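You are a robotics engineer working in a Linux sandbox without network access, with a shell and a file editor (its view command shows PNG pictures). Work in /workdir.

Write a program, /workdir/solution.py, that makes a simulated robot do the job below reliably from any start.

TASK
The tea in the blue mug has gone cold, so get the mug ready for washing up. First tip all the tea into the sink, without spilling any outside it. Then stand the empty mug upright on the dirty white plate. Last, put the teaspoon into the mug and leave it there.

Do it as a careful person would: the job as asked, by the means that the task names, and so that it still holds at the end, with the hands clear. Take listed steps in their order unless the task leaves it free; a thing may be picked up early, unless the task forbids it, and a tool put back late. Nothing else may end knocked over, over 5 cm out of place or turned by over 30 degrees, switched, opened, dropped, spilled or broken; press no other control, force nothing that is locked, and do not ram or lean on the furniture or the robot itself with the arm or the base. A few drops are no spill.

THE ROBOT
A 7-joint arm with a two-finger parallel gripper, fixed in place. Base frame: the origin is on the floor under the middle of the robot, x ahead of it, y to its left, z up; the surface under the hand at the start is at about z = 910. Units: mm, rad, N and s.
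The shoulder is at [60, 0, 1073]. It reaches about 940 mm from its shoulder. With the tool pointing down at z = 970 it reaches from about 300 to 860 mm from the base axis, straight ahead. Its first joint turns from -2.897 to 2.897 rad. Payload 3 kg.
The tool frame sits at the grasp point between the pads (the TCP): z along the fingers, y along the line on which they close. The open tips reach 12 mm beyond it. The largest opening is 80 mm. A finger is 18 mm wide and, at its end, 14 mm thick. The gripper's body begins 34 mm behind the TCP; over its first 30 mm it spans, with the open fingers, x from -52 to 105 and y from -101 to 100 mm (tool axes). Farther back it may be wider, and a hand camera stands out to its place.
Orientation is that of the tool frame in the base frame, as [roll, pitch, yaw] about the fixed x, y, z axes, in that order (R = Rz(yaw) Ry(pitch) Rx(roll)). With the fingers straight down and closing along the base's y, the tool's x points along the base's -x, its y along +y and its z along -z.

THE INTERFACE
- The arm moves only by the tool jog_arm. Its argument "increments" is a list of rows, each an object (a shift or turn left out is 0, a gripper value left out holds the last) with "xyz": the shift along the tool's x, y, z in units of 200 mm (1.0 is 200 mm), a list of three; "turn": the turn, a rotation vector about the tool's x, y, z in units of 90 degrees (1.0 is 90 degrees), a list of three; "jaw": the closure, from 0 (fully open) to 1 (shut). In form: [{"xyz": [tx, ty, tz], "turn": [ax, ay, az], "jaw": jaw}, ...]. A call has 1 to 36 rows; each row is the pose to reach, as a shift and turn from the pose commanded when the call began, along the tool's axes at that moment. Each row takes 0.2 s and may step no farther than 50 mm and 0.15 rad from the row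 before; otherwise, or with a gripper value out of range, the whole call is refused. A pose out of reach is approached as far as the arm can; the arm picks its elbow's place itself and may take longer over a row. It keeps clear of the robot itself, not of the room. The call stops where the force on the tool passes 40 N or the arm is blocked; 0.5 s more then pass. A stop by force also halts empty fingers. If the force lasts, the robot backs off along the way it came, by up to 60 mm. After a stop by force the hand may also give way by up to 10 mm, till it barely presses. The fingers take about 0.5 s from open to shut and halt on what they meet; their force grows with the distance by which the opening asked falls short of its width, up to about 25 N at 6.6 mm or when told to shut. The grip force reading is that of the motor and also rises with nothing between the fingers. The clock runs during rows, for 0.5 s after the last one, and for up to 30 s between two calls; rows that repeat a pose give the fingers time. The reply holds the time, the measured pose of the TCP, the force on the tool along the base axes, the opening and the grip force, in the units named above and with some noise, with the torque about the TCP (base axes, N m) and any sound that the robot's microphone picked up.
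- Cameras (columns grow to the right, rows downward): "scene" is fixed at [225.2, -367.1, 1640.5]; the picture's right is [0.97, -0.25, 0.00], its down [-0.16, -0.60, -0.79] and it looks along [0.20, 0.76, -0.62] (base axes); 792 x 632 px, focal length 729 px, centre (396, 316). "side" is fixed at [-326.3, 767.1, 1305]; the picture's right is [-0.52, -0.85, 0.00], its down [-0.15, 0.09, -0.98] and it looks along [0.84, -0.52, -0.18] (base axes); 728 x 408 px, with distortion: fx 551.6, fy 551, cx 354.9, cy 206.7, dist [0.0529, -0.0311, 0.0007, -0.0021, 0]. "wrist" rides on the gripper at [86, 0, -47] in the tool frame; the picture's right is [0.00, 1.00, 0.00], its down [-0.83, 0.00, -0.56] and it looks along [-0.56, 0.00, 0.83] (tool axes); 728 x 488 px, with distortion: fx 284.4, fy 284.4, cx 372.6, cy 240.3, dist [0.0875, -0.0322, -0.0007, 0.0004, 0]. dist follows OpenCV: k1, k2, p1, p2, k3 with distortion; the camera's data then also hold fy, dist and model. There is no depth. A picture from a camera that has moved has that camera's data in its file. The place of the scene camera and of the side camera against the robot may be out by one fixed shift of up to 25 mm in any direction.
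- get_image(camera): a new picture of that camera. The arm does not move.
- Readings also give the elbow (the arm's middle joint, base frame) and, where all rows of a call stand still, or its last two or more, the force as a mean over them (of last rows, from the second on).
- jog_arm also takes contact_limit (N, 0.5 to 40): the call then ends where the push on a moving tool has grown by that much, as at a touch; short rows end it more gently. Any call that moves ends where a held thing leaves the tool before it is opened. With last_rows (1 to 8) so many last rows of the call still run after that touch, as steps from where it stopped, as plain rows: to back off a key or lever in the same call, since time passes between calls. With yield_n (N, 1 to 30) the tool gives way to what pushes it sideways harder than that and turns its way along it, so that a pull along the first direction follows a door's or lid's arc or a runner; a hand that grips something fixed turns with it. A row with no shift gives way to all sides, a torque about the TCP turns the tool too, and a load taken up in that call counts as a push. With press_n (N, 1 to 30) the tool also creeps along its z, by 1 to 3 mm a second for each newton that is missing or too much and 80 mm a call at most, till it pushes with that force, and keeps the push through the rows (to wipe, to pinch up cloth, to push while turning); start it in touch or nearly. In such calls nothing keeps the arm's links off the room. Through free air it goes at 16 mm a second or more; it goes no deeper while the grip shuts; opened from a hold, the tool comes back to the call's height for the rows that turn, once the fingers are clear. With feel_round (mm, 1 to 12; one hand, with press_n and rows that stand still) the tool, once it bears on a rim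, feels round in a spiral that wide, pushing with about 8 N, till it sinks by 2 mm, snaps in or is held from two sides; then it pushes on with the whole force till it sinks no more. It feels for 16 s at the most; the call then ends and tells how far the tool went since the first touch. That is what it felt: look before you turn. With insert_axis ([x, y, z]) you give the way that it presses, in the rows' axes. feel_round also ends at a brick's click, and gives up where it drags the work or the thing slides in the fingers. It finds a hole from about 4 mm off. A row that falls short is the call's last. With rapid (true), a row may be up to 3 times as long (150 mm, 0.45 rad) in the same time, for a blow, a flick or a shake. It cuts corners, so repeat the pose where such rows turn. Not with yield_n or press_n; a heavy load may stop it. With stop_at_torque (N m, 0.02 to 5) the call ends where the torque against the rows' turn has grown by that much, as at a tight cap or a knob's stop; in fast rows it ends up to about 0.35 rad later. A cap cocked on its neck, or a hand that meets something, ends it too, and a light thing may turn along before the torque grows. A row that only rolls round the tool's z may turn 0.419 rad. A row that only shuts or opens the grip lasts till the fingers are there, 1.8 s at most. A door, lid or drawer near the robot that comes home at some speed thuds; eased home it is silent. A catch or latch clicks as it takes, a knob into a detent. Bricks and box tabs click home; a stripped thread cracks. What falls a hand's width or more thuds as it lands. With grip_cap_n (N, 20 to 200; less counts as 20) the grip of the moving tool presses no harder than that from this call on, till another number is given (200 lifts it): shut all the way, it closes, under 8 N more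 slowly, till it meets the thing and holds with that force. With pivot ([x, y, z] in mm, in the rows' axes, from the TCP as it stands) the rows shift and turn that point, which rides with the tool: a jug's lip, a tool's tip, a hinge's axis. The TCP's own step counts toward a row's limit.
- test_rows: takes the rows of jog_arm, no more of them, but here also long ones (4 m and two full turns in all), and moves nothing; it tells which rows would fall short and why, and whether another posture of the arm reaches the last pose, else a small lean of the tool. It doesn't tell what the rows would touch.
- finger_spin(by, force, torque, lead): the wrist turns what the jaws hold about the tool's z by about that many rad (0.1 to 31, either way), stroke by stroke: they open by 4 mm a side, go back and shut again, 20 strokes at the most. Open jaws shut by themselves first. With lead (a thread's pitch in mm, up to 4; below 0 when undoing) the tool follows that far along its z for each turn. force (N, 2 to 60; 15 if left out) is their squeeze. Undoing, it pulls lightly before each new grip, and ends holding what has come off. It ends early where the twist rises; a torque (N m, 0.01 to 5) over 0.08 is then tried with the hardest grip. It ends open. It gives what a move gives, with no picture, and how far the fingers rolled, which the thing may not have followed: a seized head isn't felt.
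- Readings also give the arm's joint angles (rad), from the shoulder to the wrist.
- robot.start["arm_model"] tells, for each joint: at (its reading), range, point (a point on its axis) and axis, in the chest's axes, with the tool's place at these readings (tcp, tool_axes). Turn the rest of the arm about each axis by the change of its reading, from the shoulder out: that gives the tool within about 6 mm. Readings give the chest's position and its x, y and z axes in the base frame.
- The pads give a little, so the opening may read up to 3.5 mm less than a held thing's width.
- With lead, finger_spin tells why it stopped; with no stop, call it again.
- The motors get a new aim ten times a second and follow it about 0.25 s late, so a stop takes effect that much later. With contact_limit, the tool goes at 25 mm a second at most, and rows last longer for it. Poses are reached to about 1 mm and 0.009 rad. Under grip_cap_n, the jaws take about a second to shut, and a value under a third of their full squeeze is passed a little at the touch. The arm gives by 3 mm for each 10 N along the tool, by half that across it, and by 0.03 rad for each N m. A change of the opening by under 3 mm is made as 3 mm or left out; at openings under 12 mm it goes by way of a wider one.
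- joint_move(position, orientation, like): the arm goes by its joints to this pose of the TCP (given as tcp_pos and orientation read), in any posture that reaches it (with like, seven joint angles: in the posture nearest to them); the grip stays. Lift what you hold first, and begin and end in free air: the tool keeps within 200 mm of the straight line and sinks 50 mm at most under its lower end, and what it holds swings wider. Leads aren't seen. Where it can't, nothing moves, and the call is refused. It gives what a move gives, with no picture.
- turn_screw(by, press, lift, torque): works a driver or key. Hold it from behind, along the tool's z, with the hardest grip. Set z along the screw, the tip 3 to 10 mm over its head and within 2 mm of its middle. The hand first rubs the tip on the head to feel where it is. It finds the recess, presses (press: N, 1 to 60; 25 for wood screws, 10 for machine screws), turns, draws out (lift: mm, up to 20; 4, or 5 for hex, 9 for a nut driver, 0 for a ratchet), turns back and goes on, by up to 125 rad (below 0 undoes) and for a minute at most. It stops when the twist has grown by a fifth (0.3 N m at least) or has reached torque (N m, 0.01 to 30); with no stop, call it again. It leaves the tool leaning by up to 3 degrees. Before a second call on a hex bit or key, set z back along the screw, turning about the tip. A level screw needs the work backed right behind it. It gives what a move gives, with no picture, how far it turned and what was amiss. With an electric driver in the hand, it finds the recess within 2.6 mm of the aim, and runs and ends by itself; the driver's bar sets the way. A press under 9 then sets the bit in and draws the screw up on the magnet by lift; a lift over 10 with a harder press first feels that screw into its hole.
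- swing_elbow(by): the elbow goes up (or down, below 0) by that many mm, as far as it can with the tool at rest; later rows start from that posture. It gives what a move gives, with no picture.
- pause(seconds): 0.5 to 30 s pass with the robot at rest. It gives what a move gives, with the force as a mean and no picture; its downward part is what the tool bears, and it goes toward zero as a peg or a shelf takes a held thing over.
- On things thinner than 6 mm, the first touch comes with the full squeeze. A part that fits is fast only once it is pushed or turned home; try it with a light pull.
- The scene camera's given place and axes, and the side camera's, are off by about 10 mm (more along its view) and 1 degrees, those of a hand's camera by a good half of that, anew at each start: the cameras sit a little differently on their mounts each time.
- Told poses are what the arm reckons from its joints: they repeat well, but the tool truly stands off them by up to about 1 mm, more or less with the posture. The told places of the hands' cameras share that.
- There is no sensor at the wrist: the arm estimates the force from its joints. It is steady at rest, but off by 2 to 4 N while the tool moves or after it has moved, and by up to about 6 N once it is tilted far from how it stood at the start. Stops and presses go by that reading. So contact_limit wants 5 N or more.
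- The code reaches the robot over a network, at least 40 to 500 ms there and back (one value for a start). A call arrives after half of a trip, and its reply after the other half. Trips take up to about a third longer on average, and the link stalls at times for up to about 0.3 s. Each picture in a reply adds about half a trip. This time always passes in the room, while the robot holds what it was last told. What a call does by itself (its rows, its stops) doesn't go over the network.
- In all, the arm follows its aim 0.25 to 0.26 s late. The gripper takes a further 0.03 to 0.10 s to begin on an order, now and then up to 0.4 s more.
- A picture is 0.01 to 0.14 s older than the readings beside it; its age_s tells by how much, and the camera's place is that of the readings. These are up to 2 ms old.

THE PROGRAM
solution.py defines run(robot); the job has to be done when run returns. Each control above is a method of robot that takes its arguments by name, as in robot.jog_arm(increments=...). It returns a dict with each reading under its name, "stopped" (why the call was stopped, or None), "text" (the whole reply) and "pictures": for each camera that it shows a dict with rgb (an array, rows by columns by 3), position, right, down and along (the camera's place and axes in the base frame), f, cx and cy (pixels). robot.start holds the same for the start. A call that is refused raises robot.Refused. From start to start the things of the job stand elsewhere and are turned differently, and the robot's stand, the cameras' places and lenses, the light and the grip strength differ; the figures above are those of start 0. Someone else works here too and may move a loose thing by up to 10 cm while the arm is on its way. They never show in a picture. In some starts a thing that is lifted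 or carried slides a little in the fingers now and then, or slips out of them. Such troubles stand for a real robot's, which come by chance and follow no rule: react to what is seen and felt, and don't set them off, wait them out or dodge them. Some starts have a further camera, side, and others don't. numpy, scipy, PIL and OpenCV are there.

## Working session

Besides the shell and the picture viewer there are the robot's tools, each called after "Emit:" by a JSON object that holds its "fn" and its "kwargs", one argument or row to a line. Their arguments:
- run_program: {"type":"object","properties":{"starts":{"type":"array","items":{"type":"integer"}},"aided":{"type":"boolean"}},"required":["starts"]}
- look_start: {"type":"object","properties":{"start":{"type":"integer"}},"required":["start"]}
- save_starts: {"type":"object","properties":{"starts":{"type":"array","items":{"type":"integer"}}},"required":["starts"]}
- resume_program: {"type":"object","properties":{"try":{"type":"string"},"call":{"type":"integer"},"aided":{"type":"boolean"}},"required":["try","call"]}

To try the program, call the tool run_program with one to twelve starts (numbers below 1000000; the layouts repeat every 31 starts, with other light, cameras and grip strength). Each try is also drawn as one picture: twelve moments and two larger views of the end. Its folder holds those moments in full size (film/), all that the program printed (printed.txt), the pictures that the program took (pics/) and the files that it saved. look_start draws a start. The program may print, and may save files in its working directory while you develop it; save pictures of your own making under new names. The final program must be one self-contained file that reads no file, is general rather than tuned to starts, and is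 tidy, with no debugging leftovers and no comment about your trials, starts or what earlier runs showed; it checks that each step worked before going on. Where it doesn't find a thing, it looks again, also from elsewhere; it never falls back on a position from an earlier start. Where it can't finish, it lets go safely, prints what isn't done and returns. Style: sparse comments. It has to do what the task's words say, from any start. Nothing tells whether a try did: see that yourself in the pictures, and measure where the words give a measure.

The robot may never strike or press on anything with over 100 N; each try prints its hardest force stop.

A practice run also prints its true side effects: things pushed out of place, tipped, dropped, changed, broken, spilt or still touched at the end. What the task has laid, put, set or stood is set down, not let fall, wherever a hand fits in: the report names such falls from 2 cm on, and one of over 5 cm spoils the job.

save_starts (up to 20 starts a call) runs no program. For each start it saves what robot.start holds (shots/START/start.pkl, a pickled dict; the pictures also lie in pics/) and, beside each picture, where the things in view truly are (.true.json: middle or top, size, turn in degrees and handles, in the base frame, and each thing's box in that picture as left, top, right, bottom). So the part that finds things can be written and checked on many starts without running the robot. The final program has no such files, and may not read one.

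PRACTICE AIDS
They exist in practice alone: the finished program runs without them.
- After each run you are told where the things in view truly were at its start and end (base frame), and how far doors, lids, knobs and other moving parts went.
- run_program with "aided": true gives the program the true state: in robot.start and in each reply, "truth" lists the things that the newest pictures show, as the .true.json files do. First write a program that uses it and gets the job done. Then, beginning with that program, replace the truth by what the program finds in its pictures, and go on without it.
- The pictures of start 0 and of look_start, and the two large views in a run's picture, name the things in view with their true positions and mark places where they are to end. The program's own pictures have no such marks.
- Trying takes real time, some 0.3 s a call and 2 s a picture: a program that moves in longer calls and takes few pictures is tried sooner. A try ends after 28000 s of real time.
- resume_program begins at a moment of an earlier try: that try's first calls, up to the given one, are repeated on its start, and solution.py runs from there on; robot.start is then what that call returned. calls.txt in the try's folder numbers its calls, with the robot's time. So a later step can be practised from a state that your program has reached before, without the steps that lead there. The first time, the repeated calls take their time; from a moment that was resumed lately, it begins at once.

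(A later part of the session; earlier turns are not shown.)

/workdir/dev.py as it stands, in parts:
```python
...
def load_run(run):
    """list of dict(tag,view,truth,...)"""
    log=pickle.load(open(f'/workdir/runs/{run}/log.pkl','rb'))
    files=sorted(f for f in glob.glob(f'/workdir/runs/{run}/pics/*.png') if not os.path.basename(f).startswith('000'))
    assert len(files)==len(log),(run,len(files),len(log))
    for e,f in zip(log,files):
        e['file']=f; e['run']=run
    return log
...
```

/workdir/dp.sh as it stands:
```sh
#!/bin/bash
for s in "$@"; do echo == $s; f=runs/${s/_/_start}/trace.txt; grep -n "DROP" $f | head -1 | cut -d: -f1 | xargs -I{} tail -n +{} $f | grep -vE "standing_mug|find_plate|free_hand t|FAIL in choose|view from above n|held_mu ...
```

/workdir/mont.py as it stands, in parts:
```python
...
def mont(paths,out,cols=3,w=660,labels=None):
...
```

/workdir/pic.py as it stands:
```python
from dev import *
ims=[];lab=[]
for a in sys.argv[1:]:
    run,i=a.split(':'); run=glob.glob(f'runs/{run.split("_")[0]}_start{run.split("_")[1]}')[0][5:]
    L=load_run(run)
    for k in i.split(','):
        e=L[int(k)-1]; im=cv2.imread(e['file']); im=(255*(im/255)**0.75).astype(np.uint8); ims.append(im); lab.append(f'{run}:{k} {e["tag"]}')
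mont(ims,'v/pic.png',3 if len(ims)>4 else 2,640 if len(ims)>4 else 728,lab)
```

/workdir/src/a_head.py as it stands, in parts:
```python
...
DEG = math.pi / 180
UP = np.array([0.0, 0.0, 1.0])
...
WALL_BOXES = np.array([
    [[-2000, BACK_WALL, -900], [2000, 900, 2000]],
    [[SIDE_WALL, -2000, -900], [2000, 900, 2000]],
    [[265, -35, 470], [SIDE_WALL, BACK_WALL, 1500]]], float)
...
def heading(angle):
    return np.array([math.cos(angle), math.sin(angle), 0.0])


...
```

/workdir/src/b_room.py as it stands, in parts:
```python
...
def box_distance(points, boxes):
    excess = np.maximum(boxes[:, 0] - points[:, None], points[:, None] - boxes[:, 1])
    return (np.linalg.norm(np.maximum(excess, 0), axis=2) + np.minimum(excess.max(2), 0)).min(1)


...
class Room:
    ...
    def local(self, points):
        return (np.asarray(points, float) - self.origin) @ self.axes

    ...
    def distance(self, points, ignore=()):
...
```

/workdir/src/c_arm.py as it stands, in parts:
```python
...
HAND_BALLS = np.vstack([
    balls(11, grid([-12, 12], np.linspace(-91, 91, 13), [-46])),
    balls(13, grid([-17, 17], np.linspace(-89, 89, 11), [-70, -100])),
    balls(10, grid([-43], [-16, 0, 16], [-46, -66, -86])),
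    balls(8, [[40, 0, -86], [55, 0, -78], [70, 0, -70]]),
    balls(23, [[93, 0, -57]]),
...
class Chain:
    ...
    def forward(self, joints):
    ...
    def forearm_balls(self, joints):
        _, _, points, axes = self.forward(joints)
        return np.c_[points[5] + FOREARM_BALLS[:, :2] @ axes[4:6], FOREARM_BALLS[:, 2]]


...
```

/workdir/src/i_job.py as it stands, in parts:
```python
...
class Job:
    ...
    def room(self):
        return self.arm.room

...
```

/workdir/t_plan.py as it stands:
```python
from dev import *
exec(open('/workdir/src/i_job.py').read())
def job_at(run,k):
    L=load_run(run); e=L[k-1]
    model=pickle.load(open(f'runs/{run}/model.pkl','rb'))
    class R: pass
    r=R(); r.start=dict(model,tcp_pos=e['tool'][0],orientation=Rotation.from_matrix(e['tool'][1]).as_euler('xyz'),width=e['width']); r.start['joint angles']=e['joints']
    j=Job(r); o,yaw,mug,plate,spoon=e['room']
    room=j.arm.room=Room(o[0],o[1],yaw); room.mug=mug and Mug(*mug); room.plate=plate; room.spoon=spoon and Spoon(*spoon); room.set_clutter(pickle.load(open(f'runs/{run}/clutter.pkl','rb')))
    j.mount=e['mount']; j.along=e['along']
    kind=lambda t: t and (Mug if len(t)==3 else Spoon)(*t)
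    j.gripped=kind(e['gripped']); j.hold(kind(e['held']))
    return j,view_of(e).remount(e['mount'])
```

View /workdir/v/pic.png

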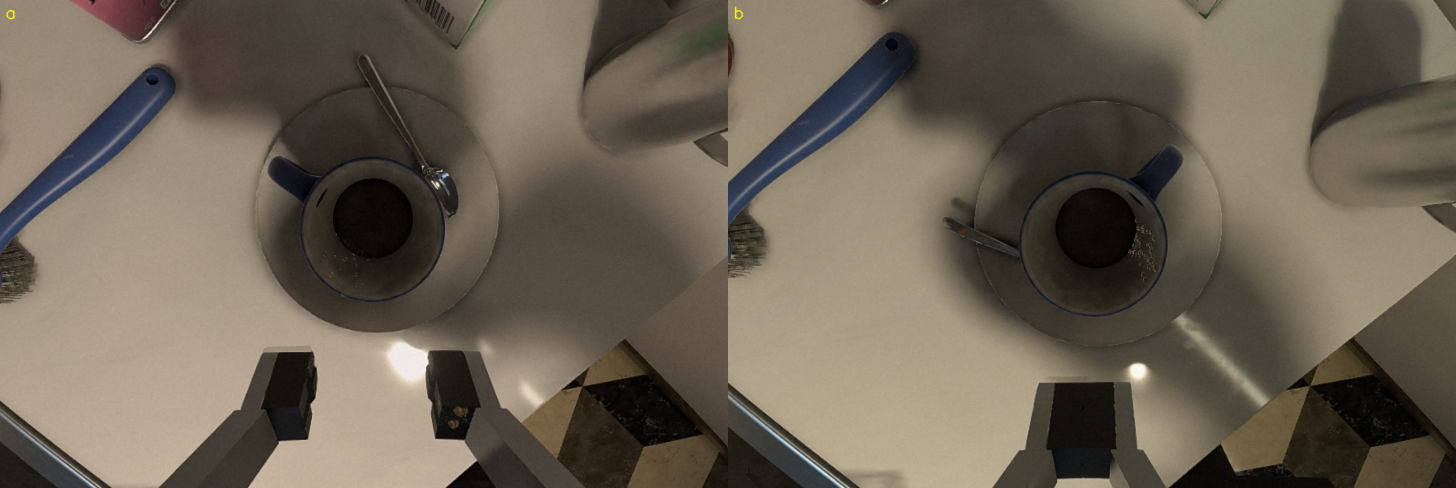

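Emit:
{"fn": "run_program", "kwargs": {
  "starts": [0,3,6,10,5,7,11,12],
  "aided": true
}}

```text
start 0: the program ran to its end; ended at 244 s after 104 calls; force stops 0; side effects: none; picture: runs/034_start0/film.png
truly, at the start (base frame, mm): mug middle [370.0, 218.0, 957.0], turned 144.0 degrees; sink bowl middle [293.0, 673.0, 752.0], turned -45.0 degrees; side plate middle [564.0, 139.0, 920.0], turned 45.0 degrees; teaspoon middle [602.0, 324.0, 917.0], turned 110.0 degrees
truly, at the end (base frame, mm): mug middle [581.0, 140.0, 964.0], turned -15.0 degrees; sink bowl middle [293.0, 673.0, 752.0], turned -45.0 degrees; side plate middle [564.0, 139.0, 920.0], turned 45.0 degrees; teaspoon middle [570.0, 165.0, 987.0], turned -104.0 degrees; steel milk jug middle [677.0, -58.0, 965.0], turned -145.0 degrees; lid middle [867.0, 103.0, 1111.0], turned -40.0 degrees; long life milk carton middle [867.0, 103.0, 1011.0], turned -40.0 degrees; dish brush middle [707.0, 424.0, 930.0], turned 135.0 degrees; lid middle [867.0, 358.0, 1017.0], turned -45.0 degrees
truly, parts that move: tap spout turns from 0 (shut) to 60 (open) degrees: 0 at the start, 0 to 0 on the way, 0 at the end; soap pump slides from 0 (shut) to 13 (open) mm: -0 at the start, -0 to -0 on the way, -0 at the end; tap lever turns from 0 (shut) to 40 (open) degrees: 0 at the start, 0 to 0 on the way, 0 at the end; left service counter cupboard door turns from 0 (shut) to 94 (open) degrees: 0 at the start, 0 to 0 on the way, 0 at the end
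Setback: test drop

start 3: the program ran to its end; ended at 310 s after 128 calls; force stops 0; side effects: none; picture: runs/034_start3/film.png
truly, at the start (base frame, mm): mug middle [305.0, 301.0, 957.0], turned -127.0 degrees; sink bowl middle [222.0, 673.0, 752.0], turned -45.0 degrees; side plate middle [503.0, 129.0, 920.0], turned 43.0 degrees; teaspoon middle [385.0, 228.0, 917.0], turned -143.0 degrees; soap pump middle [559.0, 595.0, 1037.0], slid to -0.0 (shut 0.0, open 13.0)
truly, at the end (base frame, mm): mug middle [519.0, 136.0, 964.0], turned 32.0 degrees; sink bowl middle [222.0, 673.0, 752.0], turned -45.0 degrees; side plate middle [503.0, 129.0, 920.0], turned 43.0 degrees; teaspoon middle [516.0, 135.0, 985.0], turned -147.0 degrees; steel milk jug middle [595.0, -69.0, 965.0], turned -145.0 degrees; lid middle [796.0, 103.0, 1111.0], turned -40.0 degrees; long life milk carton middle [796.0, 103.0, 1011.0], turned -40.0 degrees; lid middle [796.0, 358.0, 1017.0], turned -45.0 degrees
truly, parts that move: soap pump slides from 0 (shut) to 13 (open) mm: -0 at the start, -0 to -0 on the way, -0 at the end; tap spout turns from 0 (shut) to 60 (open) degrees: 0 at the start, 0 to 0 on the way, 0 at the end; tap lever turns from 0 (shut) to 40 (open) degrees: 0 at the start, 0 to 0 on the way, 0 at the end; left service counter cupboard door turns from 0 (shut) to 94 (open) degrees: 0 at the start, 0 to 0 on the way, 0 at the end
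Setback: test drop

start 6: the program ran to its end; ended at 267 s after 116 calls; force stops 0; side effects: none; picture: runs/034_start6/film.png
truly, at the start (base frame, mm): mug middle [162.0, -417.0, 957.0], turned -128.0 degrees; sink bowl middle [708.0, -257.0, 752.0], turned -135.0 degrees; side plate middle [226.0, -618.0, 920.0], turned -119.0 degrees; teaspoon middle [430.0, -519.0, 917.0], turned 129.0 degrees; tap spout middle [818.0, -367.0, 1182.0], turned to 0.0 degrees (shut 0.0, open 60.0)
truly, at the end (base frame, mm): mug middle [247.0, -629.0, 964.0], turned -76.0 degrees; sink bowl middle [708.0, -257.0, 752.0], turned -135.0 degrees; side plate middle [228.0, -620.0, 920.0], turned -117.0 degrees; teaspoon middle [252.0, -624.0, 983.0], turned 170.0 degrees; lid middle [139.0, -832.0, 1111.0], turned -130.0 degrees; lid middle [393.0, -832.0, 1017.0], turned -135.0 degrees; long life milk carton middle [139.0, -832.0, 1011.0], turned -130.0 degrees; dish brush middle [460.0, -672.0, 930.0], turned 45.0 degrees; steel milk jug middle [0.0, -665.0, 965.0], turned 125.0 degrees; tea tin middle [393.0, -832.0, 966.0], turned -135.0 degrees; washing-up liquid middle [542.0, -740.0, 1022.0], turned -125.0 degrees; soap pump middle [630.0, -594.0, 1037.0], slid to -0.0 (shut 0.0, open 13.0)
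truly, parts that move: tap spout turns from 0 (shut) to 60 (open) degrees: 0 at the start, 0 to 0 on the way, 0 at the end; soap pump slides from 0 (shut) to 13 (open) mm: -0 at the start, -0 to -0 on the way, -0 at the end; tap lever turns from 0 (shut) to 40 (open) degrees: 0 at the start, 0 to 0 on the way, 0 at the end
Setback: test drop

start 10: the program ran to its end; ended at 607 s after 233 calls; force stops 1, the hardest at 43 N; side effects: none; picture: runs/034_start10/film.png
truly, at the start (base frame, mm): mug middle [384.0, 394.0, 957.0], turned -163.0 degrees; sink bowl middle [222.0, 673.0, 752.0], turned -45.0 degrees; side plate middle [613.0, 173.0, 920.0], turned 38.0 degrees; teaspoon middle [442.0, 289.0, 917.0], turned 30.0 degrees; tap spout middle [332.0, 783.0, 1182.0], turned to 0.0 degrees (shut 0.0, open 60.0)
truly, at the end (base frame, mm): mug middle [627.0, 127.0, 964.0], turned -16.0 degrees; sink bowl middle [222.0, 673.0, 752.0], turned -45.0 degrees; side plate middle [629.0, 157.0, 920.0], turned 15.0 degrees; teaspoon middle [479.0, 227.0, 917.0], turned -119.0 degrees; dish brush middle [636.0, 424.0, 930.0], turned 135.0 degrees; tea tin middle [796.0, 358.0, 966.0], turned -45.0 degrees; lid middle [796.0, 358.0, 1017.0], turned -45.0 degrees; washing-up liquid middle [704.0, 506.0, 1022.0], turned -35.0 degrees; long life milk carton middle [796.0, 103.0, 1011.0], turned -40.0 degrees; steel milk jug middle [690.0, -45.0, 965.0], turned -145.0 degrees; soap pump middle [559.0, 595.0, 1037.0], slid to -0.0 (shut 0.0, open 13.0); lid middle [796.0, 103.0, 1111.0], turned -40.0 degrees
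truly, parts that move: tap spout turns from 0 (shut) to 60 (open) degrees: 0 at the start, 0 to 0 on the way, 0 at the end; soap pump slides from 0 (shut) to 13 (open) mm: -0 at the start, -0 to -0 on the way, -0 at the end; tap lever turns from 0 (shut) to 40 (open) degrees: 0 at the start, 0 to 0 on the way, 0 at the end; left service counter cupboard door turns from 0 (shut) to 94 (open) degrees: 0 at the start, 0 to 0 on the way, 0 at the end; right service counter cupboard door turns from 0 (shut) to 94 (open) degrees: 0 at the start, 0 to 0 on the way, 0 at the end
Setback: test drop
Setback: no clear way to the spoon
Setback: no clear way to the spoon
Setback: no clear way to the spoon
Setback: no clear way to the spoon
Setback: no clear way to the spoon
Setback: no clear way to the spoon
Setback: the spoon is not found
Setback: the mug is not where it was left
Setback: the mug doesn't show where it was left
Not done: the spoon is not in the mug

start 5: the program ran to its end; ended at 493 s after 182 calls; force stops 0; side effects: none; picture: runs/034_start5/film.png
truly, at the start (base frame, mm): mug middle [454.0, 353.0, 957.0], turned -60.0 degrees; sink bowl middle [257.0, 708.0, 752.0], turned -45.0 degrees; side plate middle [556.0, 170.0, 920.0], turned -132.0 degrees; teaspoon middle [651.0, 349.0, 917.0], turned -57.0 degrees; lid middle [832.0, 138.0, 1111.0], turned -40.0 degrees; dish brush middle [672.0, 459.0, 930.0], turned 135.0 degrees; soap pump middle [594.0, 630.0, 1037.0], slid to -0.0 (shut 0.0, open 13.0); lid middle [832.0, 393.0, 1017.0], turned -45.0 degrees; long life milk carton middle [832.0, 138.0, 1011.0], turned -40.0 degrees; washing-up liquid middle [740.0, 541.0, 1022.0], turned -35.0 degrees
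truly, at the end (base frame, mm): mug middle [570.0, 164.0, 964.0], turned -19.0 degrees; sink bowl middle [257.0, 708.0, 752.0], turned -45.0 degrees; side plate middle [556.0, 170.0, 920.0], turned -132.0 degrees; teaspoon middle [603.0, 164.0, 928.0], turned -88.0 degrees; lid middle [832.0, 138.0, 1111.0], turned -40.0 degrees; steel milk jug middle [714.0, 2.0, 965.0], turned -145.0 degrees; long life milk carton middle [832.0, 138.0, 1011.0], turned -40.0 degrees; lid middle [832.0, 393.0, 1017.0], turned -45.0 degrees; dish brush middle [672.0, 459.0, 930.0], turned 135.0 degrees; tea tin middle [832.0, 393.0, 966.0], turned -45.0 degrees; washing-up liquid middle [740.0, 541.0, 1022.0], turned -35.0 degrees; soap pump middle [594.0, 630.0, 1037.0], slid to -0.0 (shut 0.0, open 13.0)
truly, parts that move: soap pump slides from 0 (shut) to 13 (open) mm: -0 at the start, -0 to -0 on the way, -0 at the end; tap spout turns from 0 (shut) to 60 (open) degrees: 0 at the start, 0 to 0 on the way, 0 at the end; tap lever turns from 0 (shut) to 40 (open) degrees: 0 at the start, 0 to 0 on the way, 0 at the end
Setback: test drop
Setback: no clear way to the spoon
Setback: no clear way to the spoon
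Setback: no clear way to the spoon
Setback: no clear way to the spoon
Setback: no clear way to the spoon
Setback: no clear way to the spoon
Setback: no clear way to the spoon
Setback: no clear way to the spoon
Setback: no clear way to the spoon
Not done: the spoon is not in the mug

start 7: the program ran to its end; ended at 453 s after 192 calls; force stops 1, the hardest at 40 N; side effects: none; picture: runs/034_start7/film.png
truly, at the start (base frame, mm): mug middle [373.0, 228.0, 957.0], turned -22.0 degrees; sink bowl middle [257.0, 637.0, 752.0], turned -45.0 degrees; side plate middle [549.0, 66.0, 920.0], turned 90.0 degrees; teaspoon middle [580.0, 344.0, 917.0], turned 166.0 degrees; steel milk jug middle [735.0, -90.0, 965.0], turned -145.0 degrees; lid middle [832.0, 68.0, 1111.0], turned -40.0 degrees
truly, at the end (base frame, mm): mug middle [565.0, 62.0, 964.0], turned -17.0 degrees; sink bowl middle [257.0, 637.0, 752.0], turned -45.0 degrees; side plate middle [549.0, 66.0, 920.0], turned 90.0 degrees; teaspoon middle [557.0, 20.0, 984.0], turned -96.0 degrees; lid middle [832.0, 68.0, 1111.0], turned -40.0 degrees; steel milk jug middle [735.0, -90.0, 965.0], turned -145.0 degrees; long life milk carton middle [832.0, 68.0, 1011.0], turned -40.0 degrees; lid middle [832.0, 322.0, 1017.0], turned -45.0 degrees
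truly, parts that move: tap spout turns from 0 (shut) to 60 (open) degrees: 0 at the start, 0 to 0 on the way, 0 at the end; soap pump slides from 0 (shut) to 13 (open) mm: -0 at the start, -0 to -0 on the way, -0 at the end; tap lever turns from 0 (shut) to 40 (open) degrees: 0 at the start, 0 to 0 on the way, 0 at the end
Setback: the mug slid in the fingers
Setback: test drop
Setback: the spoon is not found
Setback: the spoon is not found
Setback: stopped in row 28: the force on the tool passed its limit at 40 N (the readings are from after the stop); the commanded pose is now the measured one
Setback: the spoon is not found
Setback: no clear way to the spoon
Setback: the spoon is not found
Setback: the spoon is not found
Setback: the spoon is not found
Not done: the spoon is not in the mug

start 11: the program ran to its end; ended at 322 s after 120 calls; force stops 0; side effects: none; picture: runs/034_start11/film.png
truly, at the start (base frame, mm): mug middle [298.0, 323.0, 957.0], turned 148.0 degrees; sink bowl middle [222.0, 673.0, 752.0], turned -45.0 degrees; side plate middle [444.0, 187.0, 920.0], turned 130.0 degrees; teaspoon middle [482.0, 390.0, 917.0], turned -26.0 degrees; lid middle [796.0, 103.0, 1111.0], turned -40.0 degrees; long life milk carton middle [796.0, 103.0, 1011.0], turned -40.0 degrees; steel milk jug middle [606.0, -58.0, 965.0], turned -145.0 degrees
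truly, at the end (base frame, mm): mug middle [463.0, 186.0, 964.0], turned -5.0 degrees; sink bowl middle [222.0, 673.0, 752.0], turned -45.0 degrees; side plate middle [444.0, 187.0, 920.0], turned 130.0 degrees; teaspoon middle [445.0, 207.0, 986.0], turned -94.0 degrees; steel milk jug middle [606.0, -58.0, 965.0], turned -145.0 degrees; lid middle [796.0, 103.0, 1111.0], turned -40.0 degrees; dish brush middle [636.0, 424.0, 930.0], turned 135.0 degrees; long life milk carton middle [796.0, 103.0, 1011.0], turned -40.0 degrees
truly, parts that move: tap spout turns from 0 (shut) to 60 (open) degrees: 0 at the start, 0 to 0 on the way, 0 at the end; soap pump slides from 0 (shut) to 13 (open) mm: -0 at the start, -0 to -0 on the way, -0 at the end; tap lever turns from 0 (shut) to 40 (open) degrees: 0 at the start, 0 to 0 on the way, 0 at the end
Setback: test drop

start 12: the program ran to its end; ended at 706 s after 263 calls; force stops 0; side effects: none; picture: runs/034_start12/film.png
truly, at the start (base frame, mm): mug middle [293.0, 297.0, 957.0], turned 132.0 degrees; sink bowl middle [186.0, 708.0, 752.0], turned -45.0 degrees; side plate middle [566.0, 247.0, 920.0], turned -148.0 degrees; teaspoon middle [472.0, 596.0, 917.0], turned -140.0 degrees; lid middle [761.0, 139.0, 1111.0], turned -40.0 degrees; steel milk jug middle [592.0, -2.0, 965.0], turned -145.0 degrees; long life milk carton middle [761.0, 139.0, 1011.0], turned -40.0 degrees
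truly, at the end (base frame, mm): mug middle [560.0, 263.0, 964.0], turned 111.0 degrees; sink bowl middle [186.0, 708.0, 752.0], turned -45.0 degrees; side plate middle [566.0, 247.0, 920.0], turned -148.0 degrees; teaspoon middle [413.0, 188.0, 917.0], turned -78.0 degrees; steel milk jug middle [592.0, -2.0, 965.0], turned -145.0 degrees; dish brush middle [601.0, 460.0, 930.0], turned 135.0 degrees; long life milk carton middle [761.0, 139.0, 1011.0], turned -40.0 degrees; lid middle [761.0, 139.0, 1111.0], turned -40.0 degrees; lid middle [761.0, 393.0, 1017.0], turned -45.0 degrees; tea tin middle [761.0, 393.0, 966.0], turned -45.0 degrees; washing-up liquid middle [669.0, 542.0, 1022.0], turned -35.0 degrees; soap pump middle [524.0, 630.0, 1037.0], slid to -0.0 (shut 0.0, open 13.0)
truly, parts that move: tap spout turns from 0 (shut) to 60 (open) degrees: 0 at the start, 0 to 0 on the way, 0 at the end; soap pump slides from 0 (shut) to 13 (open) mm: -0 at the start, -0 to -0 on the way, -0 at the end; tap lever turns from 0 (shut) to 40 (open) degrees: 0 at the start, 0 to 0 on the way, 0 at the end; left service counter cupboard door turns from 0 (shut) to 94 (open) degrees: 0 at the start, 0 to 0 on the way, 0 at the end
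Setback: test drop
Setback: no clear way to the spoon
Setback: no clear way to the spoon
Setback: no clear way to the spoon
Setback: no clear way to the spoon
Setback: no clear way to the spoon
Setback: no clear way to the spoon
Setback: no clear way to the spoon
Setback: no clear way to the spoon
Setback: no clear way to the mug's opening
Not done: the spoon is not in the mug
```

```bash
cd /workdir && N=70 ./dp.sh 034_7 | grep -v " t [0-9]" ; N=400 ./dp.sh 034_5 | grep -v " t [0-9]" | head -20; N=400 ./dp.sh 034_10 034_12 | grep -v " t [0-9]" | grep -vE "leaning|find_spoons|FAIL in take_spoon no"
```

```text
== 034_7
40 DROP 72.10956257940302 4.848878706951077
41 leaning_spoon 0.17
42 find_spoons [599.3 43.6 910. ] -144 0.13; [582.4 12.4 910. ] 18 0.12;
45 find_spoons [754.3 552.6 910. ] -33 0.18; [663.8 549.5 910. ] -180 0.18;
45 FAIL in find_spoon the spoon is not found tcp [ 528.2 -253.7 279.8] w 0.0
45 FAIL in take_spoon the spoon is not found tcp [ 528.2 -253.7 279.8] w 0.0
46 leaning_spoon 0.27
49 find_spoons [658.1 563.7 910. ] -165 0.26; [659.1 65.9 910. ] 138 0.21;
49 FAIL in find_spoon the spoon is not found tcp [ 513.1 -258.9 259.9] w 0.0
49 FAIL in take_spoon the spoon is not found tcp [ 513.1 -258.9 259.9] w 0.0
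50 leaning_spoon 0.35
53 find_spoons [320.5 360.7 910. ] -129 0.19; [940.3 183.8 910. ] -42 0.19;
54 find_spoons [320.5 360.7 910. ] -126 0.18; [521.3 389.4 910. ] 0 0.07;
54 SHORT {} goal [ 902.2 183.8 1071.1] tcp [ 854.9 185.5 1075.9] [0.59, 0.82, -0.58, 1.04, 0.34, 1.06, -2.74] 
54 FAIL in find_spoon stopped in row 28: the force on the tool passed its limit at 40 N (the readings are from after the
54 FAIL in take_spoon stopped in row 28: the force on the tool passed its limit at 40 N (the readings are from after the
55 leaning_spoon 0.09
58 find_spoons [710.4 582.2 910. ] -165 0.22; [629.8 563.6 910. ] 12 0.22;
58 FAIL in find_spoon the spoon is not found tcp [ 573.8 -218.5 257.4] w 0.0
58 FAIL in take_spoon the spoon is not found tcp [ 573.8 -218.5 257.4] w 0.0
59 leaning_spoon 0.29
62 find_spoons [648.2 565.1 910. ] 15 0.42; [711.8 575.1 910. ] 168 0.26;
63 find_spoons [592. 554. 910.] 9 0.31; [517. 566.6 910. ] -141 0.28;
63 FAIL in draw_out_spoon no clear way to the spoon tcp [311.7 127.1 162.5] w 0.0
63 FAIL in take_spoon no clear way to the spoon tcp [311.7 127.1 162.5] w 0.0
64 leaning_spoon 0.28
65 find_spoons [605.1 536. 910. ] -12 0.25; [558.4 543. 910. ] 6 0.25;
68 find_spoons [632.3 24.8 910. ] -168 0.18; [690.6 573.6 910. ] 177 0.18;
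68 FAIL in find_spoon the spoon is not found tcp [ 550.4 -248.4 283.2] w 0.0
68 FAIL in take_spoon the spoon is not found tcp [ 550.4 -248.4 283.2] w 0.0
69 leaning_spoon 0.27
72 find_spoons [663.7 569.3 910. ] -153 0.33; [569. 542.3 910. ] 6 0.17;
72 FAIL in find_spoon the spoon is not found tcp [ 620.6 -216. 282.7] w 0.0
72 FAIL in take_spoon the spoon is not found tcp [ 620.6 -216. 282.7] w 0.0
73 leaning_spoon 0.41
76 find_spoons [658.1 563.7 910. ] -159 0.24; [613.9 34.7 910. ] -165 0.15;
76 FAIL in find_spoon the spoon is not found tcp [ 625.1 -226.4 260. ] w 0.0
== 034_5
30 DROP 66.89554172183585 5.841140360746934
31 leaning_spoon 0.25
32 find_spoons [603.4 159.2 910. ] -90 0.31; [646.9 200.5 910. ] 123 0.28;
33 find_spoons [607.4 162.6 910. ] -93 0.46; [480.6 96.7 910. ] 141 0.23;
36 find_spoons [608.1 161.9 910. ] -87 0.33; [643.3 641.6 910. ] 9 0.26;
37 find_spoons [609.9 160.2 910. ] -93 0.42; [645. 198.6 910. ] 120 0.24;
37 FAIL in draw_out_spoon no clear way to the spoon tcp [ 643.9 -107.5 160.2] w 0.0
37 FAIL in take_spoon no clear way to the spoon tcp [ 643.9 -107.5 160.2] w 0.0
38 leaning_spoon 0.30
39 find_spoons [609.2 160.8 910. ] -93 0.44; [647.2 196.4 910. ] 120 0.26;
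42 find_spoons [573. 123.5 910. ] -24 0.19; [642.8 498.7 910. ] 156 0.17;
42 FAIL in draw_out_spoon no clear way to the spoon tcp [ 526.7 -229.5 280.8] w 0.0
42 FAIL in take_spoon no clear way to the spoon tcp [ 526.7 -229.5 280.8] w 0.0
43 leaning_spoon 0.29
44 find_spoons [609.6 160.5 910. ] -93 0.40; [646.1 197.5 910. ] 120 0.31;
47 find_spoons [715.5 620.8 910. ] 168 0.29; [630.7 620.3 910. ] 12 0.29;
48 find_spoons [644.9 668.8 910. ] -105 0.20; [550.9 548. 910. ] -180 0.19;
48 FAIL in draw_out_spoon no clear way to the spoon tcp [335.7 161.6 160.9] w 0.0
48 FAIL in take_spoon no clear way to the spoon tcp [335.7 161.6 160.9] w 0.0
== 034_10
36 DROP 88.2807323550499 4.610170912279132
39 FAIL in draw_out_spoon no clear way to the spoon tcp [663.1 -58.1 161.7] w 0.0
41 FAIL in draw_out_spoon no clear way to the spoon tcp [662.8 -60.2 160. ] w 0.0
43 FAIL in draw_out_spoon no clear way to the spoon tcp [661.8 -79.4 160.6] w 0.0
45 FAIL in draw_out_spoon no clear way to the spoon tcp [672.8 -45.4 161.5] w 0.0
47 FAIL in draw_out_spoon no clear way to the spoon tcp [674.4 -44.3 161.5] w 0.0
49 FAIL in draw_out_spoon no clear way to the spoon tcp [664.1 -60.4 160.6] w 0.0
51 choose the spoon n=12 cost 11.7 legs 2 clear 4 strain 3.6
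51 touch_down 45.89999999999998 z 940.0
51 SHORT {'step': 6, 'press_n': 6} goal [570. 8.6 940. ] tcp [600.9 44.4 930.7] [-1.05, 0.58, 0.78, 2.39, -1.33, -0.43, 
57 FAIL in find_spoon the spoon is not found tcp [305.1 115.9 161.3] w 0.0
57 FAIL in take_spoon the spoon is not found tcp [305.1 115.9 161.3] w 0.0
58 FAIL in inspect the mug is not where it was left tcp [607. -56.7 155.6] w 0.0
61 choose the mug n=13 cost 0.7 legs 1 clear 20 strain 0.0
66 choose the plate n=32 cost 0.2 legs 1 clear 12 strain 0.0
67 touch_down 16.90000000000009 z 982.8
74 choose the spoon n=30 cost 1.2 legs 1 clear 15 strain 0.8
74 touch_down 45.0 z 941.6
74 SHORT {'step': 6, 'press_n': 6} goal [502.6 45.6 941.6] tcp [512.8 53.1 929.5] [-1.71, 0.85, 1.43, 2.66, -1.49, 0.27,
75 choose the spoon n=10 cost 2.7 legs 1 clear 21 strain 0.0 (along=50, pitch=25, opening=32)
77 touch_down 17.199999999999932 z 925.1
78 held_spoon [3.9 0. 0.9] 0.32 w6.1
78 choose the mug's opening n=18 cost 1.6 legs 1 clear 19 strain 0.0
79 held_spoon [ 3.3 -1.6 -2.9] 0.42 w6.0
79 rim_match 0.03599515389184552
79 FAIL in put_in_spoon the mug doesn't show where it was left tcp [630.8 -76.4 213.4] w 6.0
79 choose a bare spot n=194 cost 1.6 legs 2 clear 17 strain 0.0
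79 touch_down 43.89999999999998 z 925.5
== 034_12
35 DROP 78.9972165755477 5.120171480398452
40 FAIL in draw_out_spoon no clear way to the spoon tcp [ 629.8 -218.8 275.4] w 0.0
45 FAIL in draw_out_spoon no clear way to the spoon tcp [ 550.5 -223.8 281.6] w 0.0
54 FAIL in draw_out_spoon no clear way to the spoon tcp [235.1 43.9 161.4] w 0.0
59 FAIL in draw_out_spoon no clear way to the spoon tcp [ 594.6 -227.3 267.5] w 0.0
64 FAIL in draw_out_spoon no clear way to the spoon tcp [ 525.4 -247.9 259.8] w 0.0
71 FAIL in draw_out_spoon no clear way to the spoon tcp [613.4 2. 161.4] w 0.0
73 FAIL in draw_out_spoon no clear way to the spoon tcp [602.4 -38.7 161.5] w 0.0
78 FAIL in draw_out_spoon no clear way to the spoon tcp [ 530.1 -255.4 275. ] w 0.0
84 choose the spoon n=1 cost 4.7 legs 2 clear 6 strain 0.0 (along=50, pitch=40, opening=22)
84 touch_down 17.200000000000045 z 941.5
85 held_spoon [-5.5 1.7 11.4] 0.32 w5.9
85 FAIL in put_in_spoon no clear way to the mug's opening tcp [637. -5.2 72.3] w 5.9
85 choose a bare spot n=72 cost 2.5 legs 3 clear 0 strain 0.0
85 touch_down 39.299999999999955 z 931.2
```

```bash
cd /workdir && python pic.py 034_7:41,42,54,55 034_5:33 034_10:37,58,79 034_12:37; grep -A3 "^54" runs/034_start7/trace.txt | cut -c1-260 | head -12
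```

```text
54     find_spoons [320.5 360.7 910. ] -126 0.18; [521.3 389.4 910. ] 0 0.07;
54    choose a view from above n=16 cost 1.0 legs 2 clear 12 strain 0.0  1s
54    SHORT {} goal [ 902.2  183.8 1071.1] tcp [ 854.9  185.5 1075.9] [0.59, 0.82, -0.58, 1.04, 0.34, 1.06, -2.74] | joints allow a turn about the tool's z of: [5.061, -1.047] / stops so far: 1, the hardest at 40 N / stopped in row 28: the force on the tool pa
54  FAIL in find_spoon stopped in row 28: the force on the tool passed its limit at 40 N (the readings are from after the stop); the commanded pose is now the measured one tcp [740.8 101.4 165.9] w 0.0
54  FAIL in take_spoon stopped in row 28: the force on the tool passed its limit at 40 N (the readings are from after the stop); the commanded pose is now the measured one tcp [740.8 101.4 165.9] w 0.0
54 free_hand t 321.4
54 inspect t 321.4
54    choose a view from above n=72 cost 0.4 legs 2 clear 19 strain 0.0  0s
55     standing_mug [625.7  79.1 910. ] 0.25
55     standing_mug [548.1  68.3 916. ] 0.96
55     find_plate [549.3  67.5 910. ] 0.96
```

View /workdir/v/pic.png

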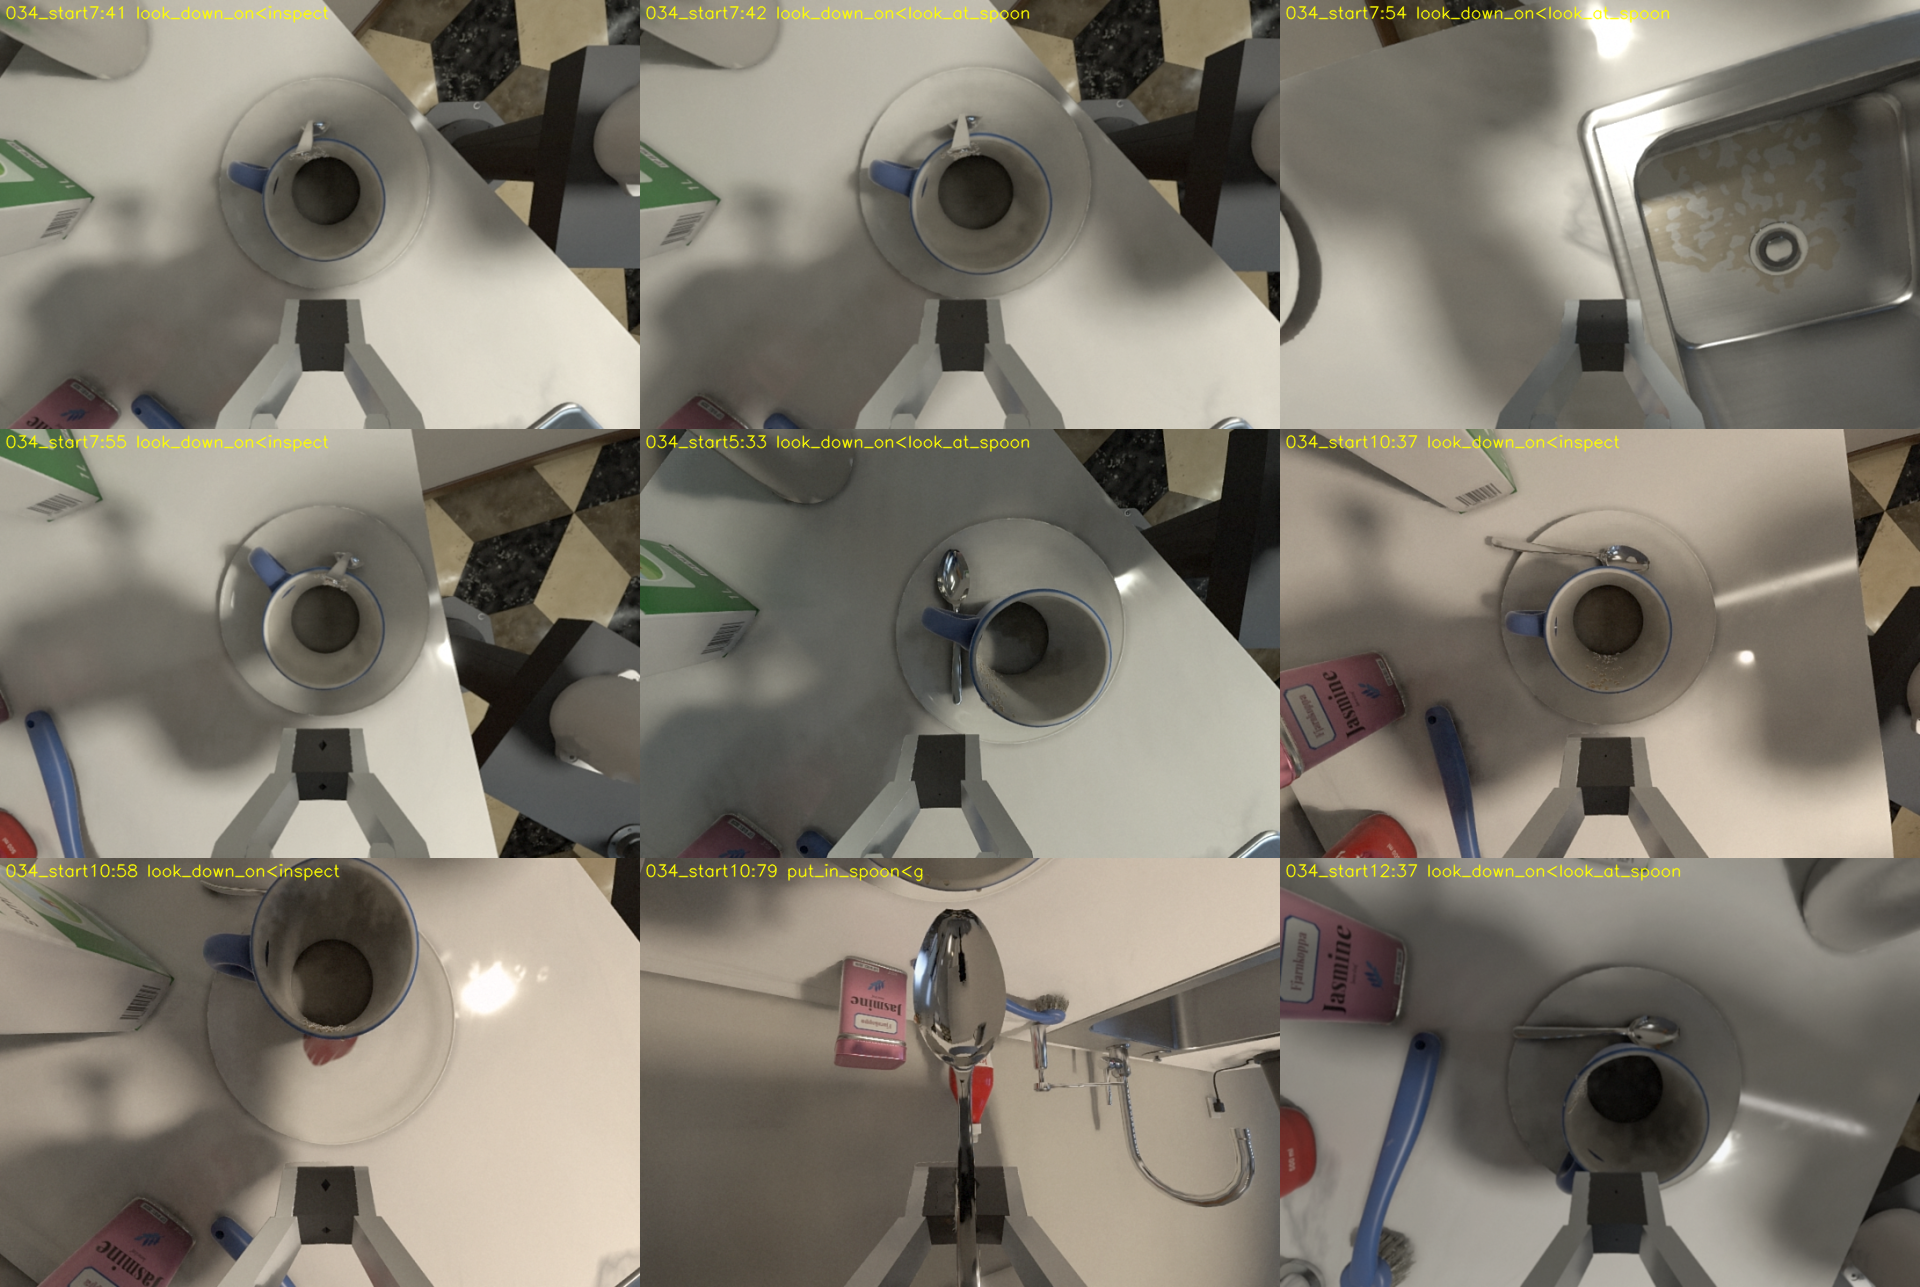

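```bash
cd /workdir && python - <<'E'
from t_plan import *
job,v=job_at('034_start7',54); arm=job.arm; room=job.room
q=np.array([0.59, 0.82, -0.58, 1.04, 0.34, 1.06, -2.74])
tcp,ax,pts,axs=arm.chain.forward(q); print(tcp,room.local(tcp)); print(room.local(pts))
for name,B in (('hand',np.c_[tcp+HAND_BALLS[:,:3]@ax.T,HAND_BALLS[:,3]]),('fore',arm.chain.forearm_balls(q))):
    d=room.distance(B[:,:3])-B[:,3]
    for i in np.argsort(d)[:3]: print(name,i,room.local(B[i,:3]),B[i,3],d[i].round(), (box_distance(room.local(B[i:i+1,:3]),WALL_BOXES)-B[i,3]).round())
print([ (room.local(c.mean(0)).round(), c[:,2].max().round()) for c in room.clutter])
E
grep -n "passed its limit" -B2 -A2 runs/034_start7/calls.txt | head; ls runs/034_start7/film; grep "^54" runs/034_start7/trace.txt | grep SHORT | cut -c200-700
```

```text
[ 853.4  187.6 1075. ] [738.2 101.9 165. ]
[[ 308.5 -591.1  163. ]
 [ 308.5 -591.1  163. ]
 [ 353.8 -364.6  378.6]
 [ 407.4 -327.2  328.1]
 [ 633.4   -6.   332.3]
 [ 633.4   -6.   332.3]
 [ 712.2   81.6  259.4]]
hand 87 [674.4  52.3 396.3] 54.0 20.0 [20.]
hand 25 [780.4  18.4 207.5] 11.0 22.0 [109.]
hand 12 [760.3   7.8 199.7] 11.0 23.0 [129.]
fore 3 [499.6 -49.1 348.2] 45.0 78.0 [78.]
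fore 0 [633.4  -6.  332.3] 56.0 82.0 [82.]
fore 4 [ 487.6 -140.8  366.7] 62.0 86.0 [86.]
[(array([587., 172.,  48.]), np.float64(1030.0)), (array([ 849., -170.,   51.]), np.float64(1022.0)), (array([461., 210.,  85.]), np.float64(1141.0)), (array([812., -17.,  89.]), np.float64(1116.0))]
00_0s.png
01_25s.png
02_67s.png
03_83s.png
04_112s.png
05_140s.png
06_168s.png
07_211s.png
08_258s.png
09_308s.png
10_397s.png
11_453s.png
hardest at 40 N / stopped in row 28: the force on the tool passed its limit at 40 N (the readings are from after the stop); the commanded pose is now the measured one
```

View /workdir/runs/034_start7/film.png

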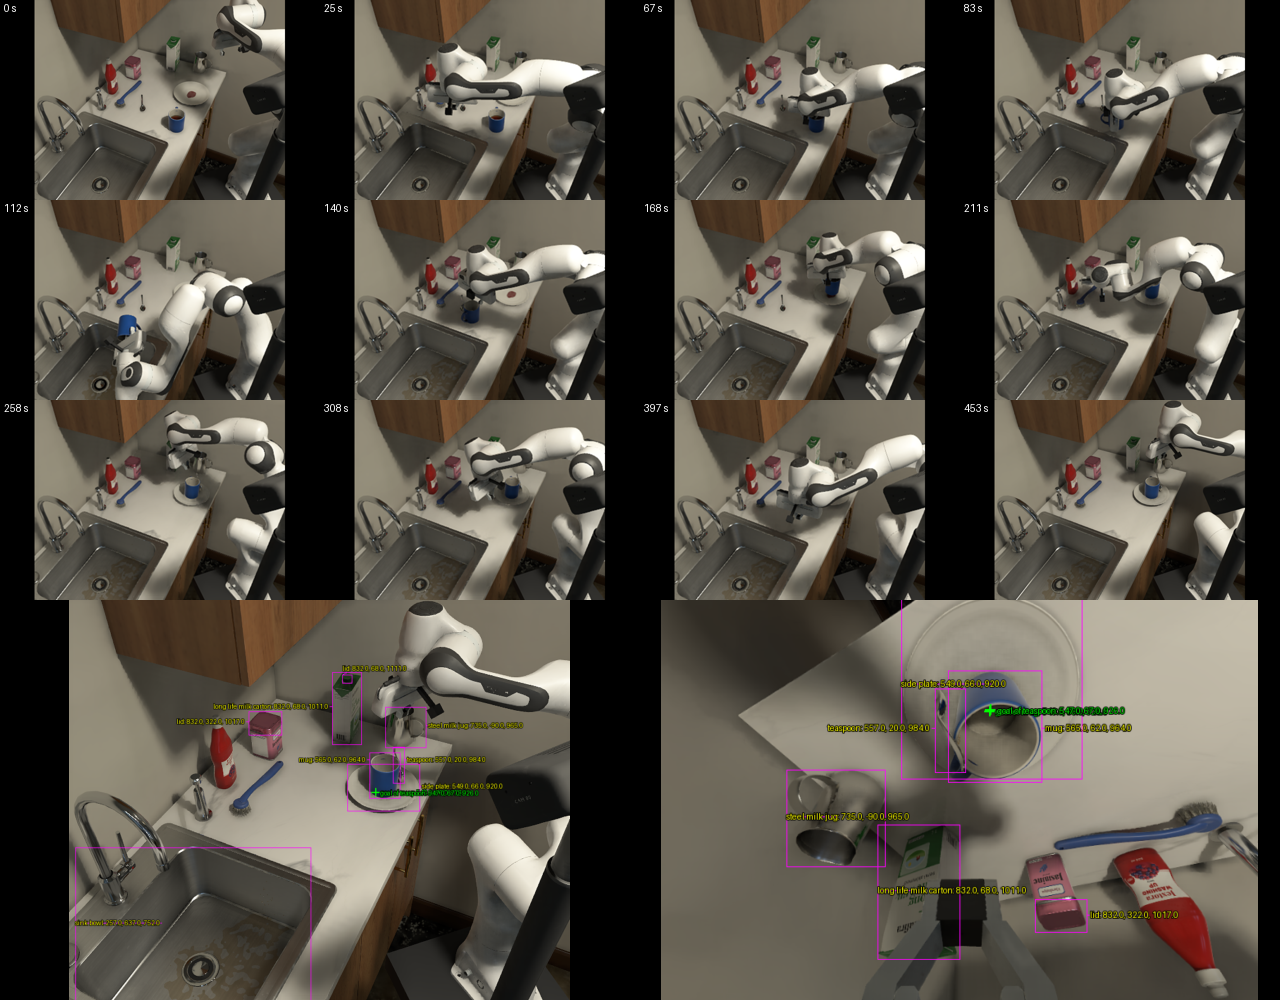

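```bash
cd /workdir && cat > t_clut.py <<'E'
from t_plan import *
ims=[]
for run in sys.argv[1:]:
    L=load_run(run); job,v=job_at(run,len(L)); room=job.room
    im=np.full((640,700,3),255,np.uint8); P=lambda p:(int(p[0]-200),int(320-p[1]))
    for c in room.clutter:
        for p in room.local(c)[::-1]: cv2.circle(im,P(p),2,(0,int(255-p[2]),int(min(p[2],255))),-1)
    T={}
    for e in L:
        for t in e['truth'] or []:
            if t['name'] in('long life milk carton','steel milk jug','tea tin','washing-up liquid','dish brush'): T[t['name']]=t
    for t in T.values():
        u=heading(t['yaw']*DEG); w=np.cross(UP,u); sx,sy=t['size'][:2]
        q=[P(room.local(np.array(t['centre'])+a*sx/2*u+b*sy/2*w)) for a,b in((1,1),(1,-1),(-1,-1),(-1,1))]
        cv2.polylines(im,[np.array(q)],True,(255,0,0),1)
    ims.append(im)
mont(ims,'v/pic.png',3,600,sys.argv[1:])
E
python t_clut.py 034_start7 034_start0 034_start6 034_start10 034_start12 033_start9
```

```text
(no output)
```

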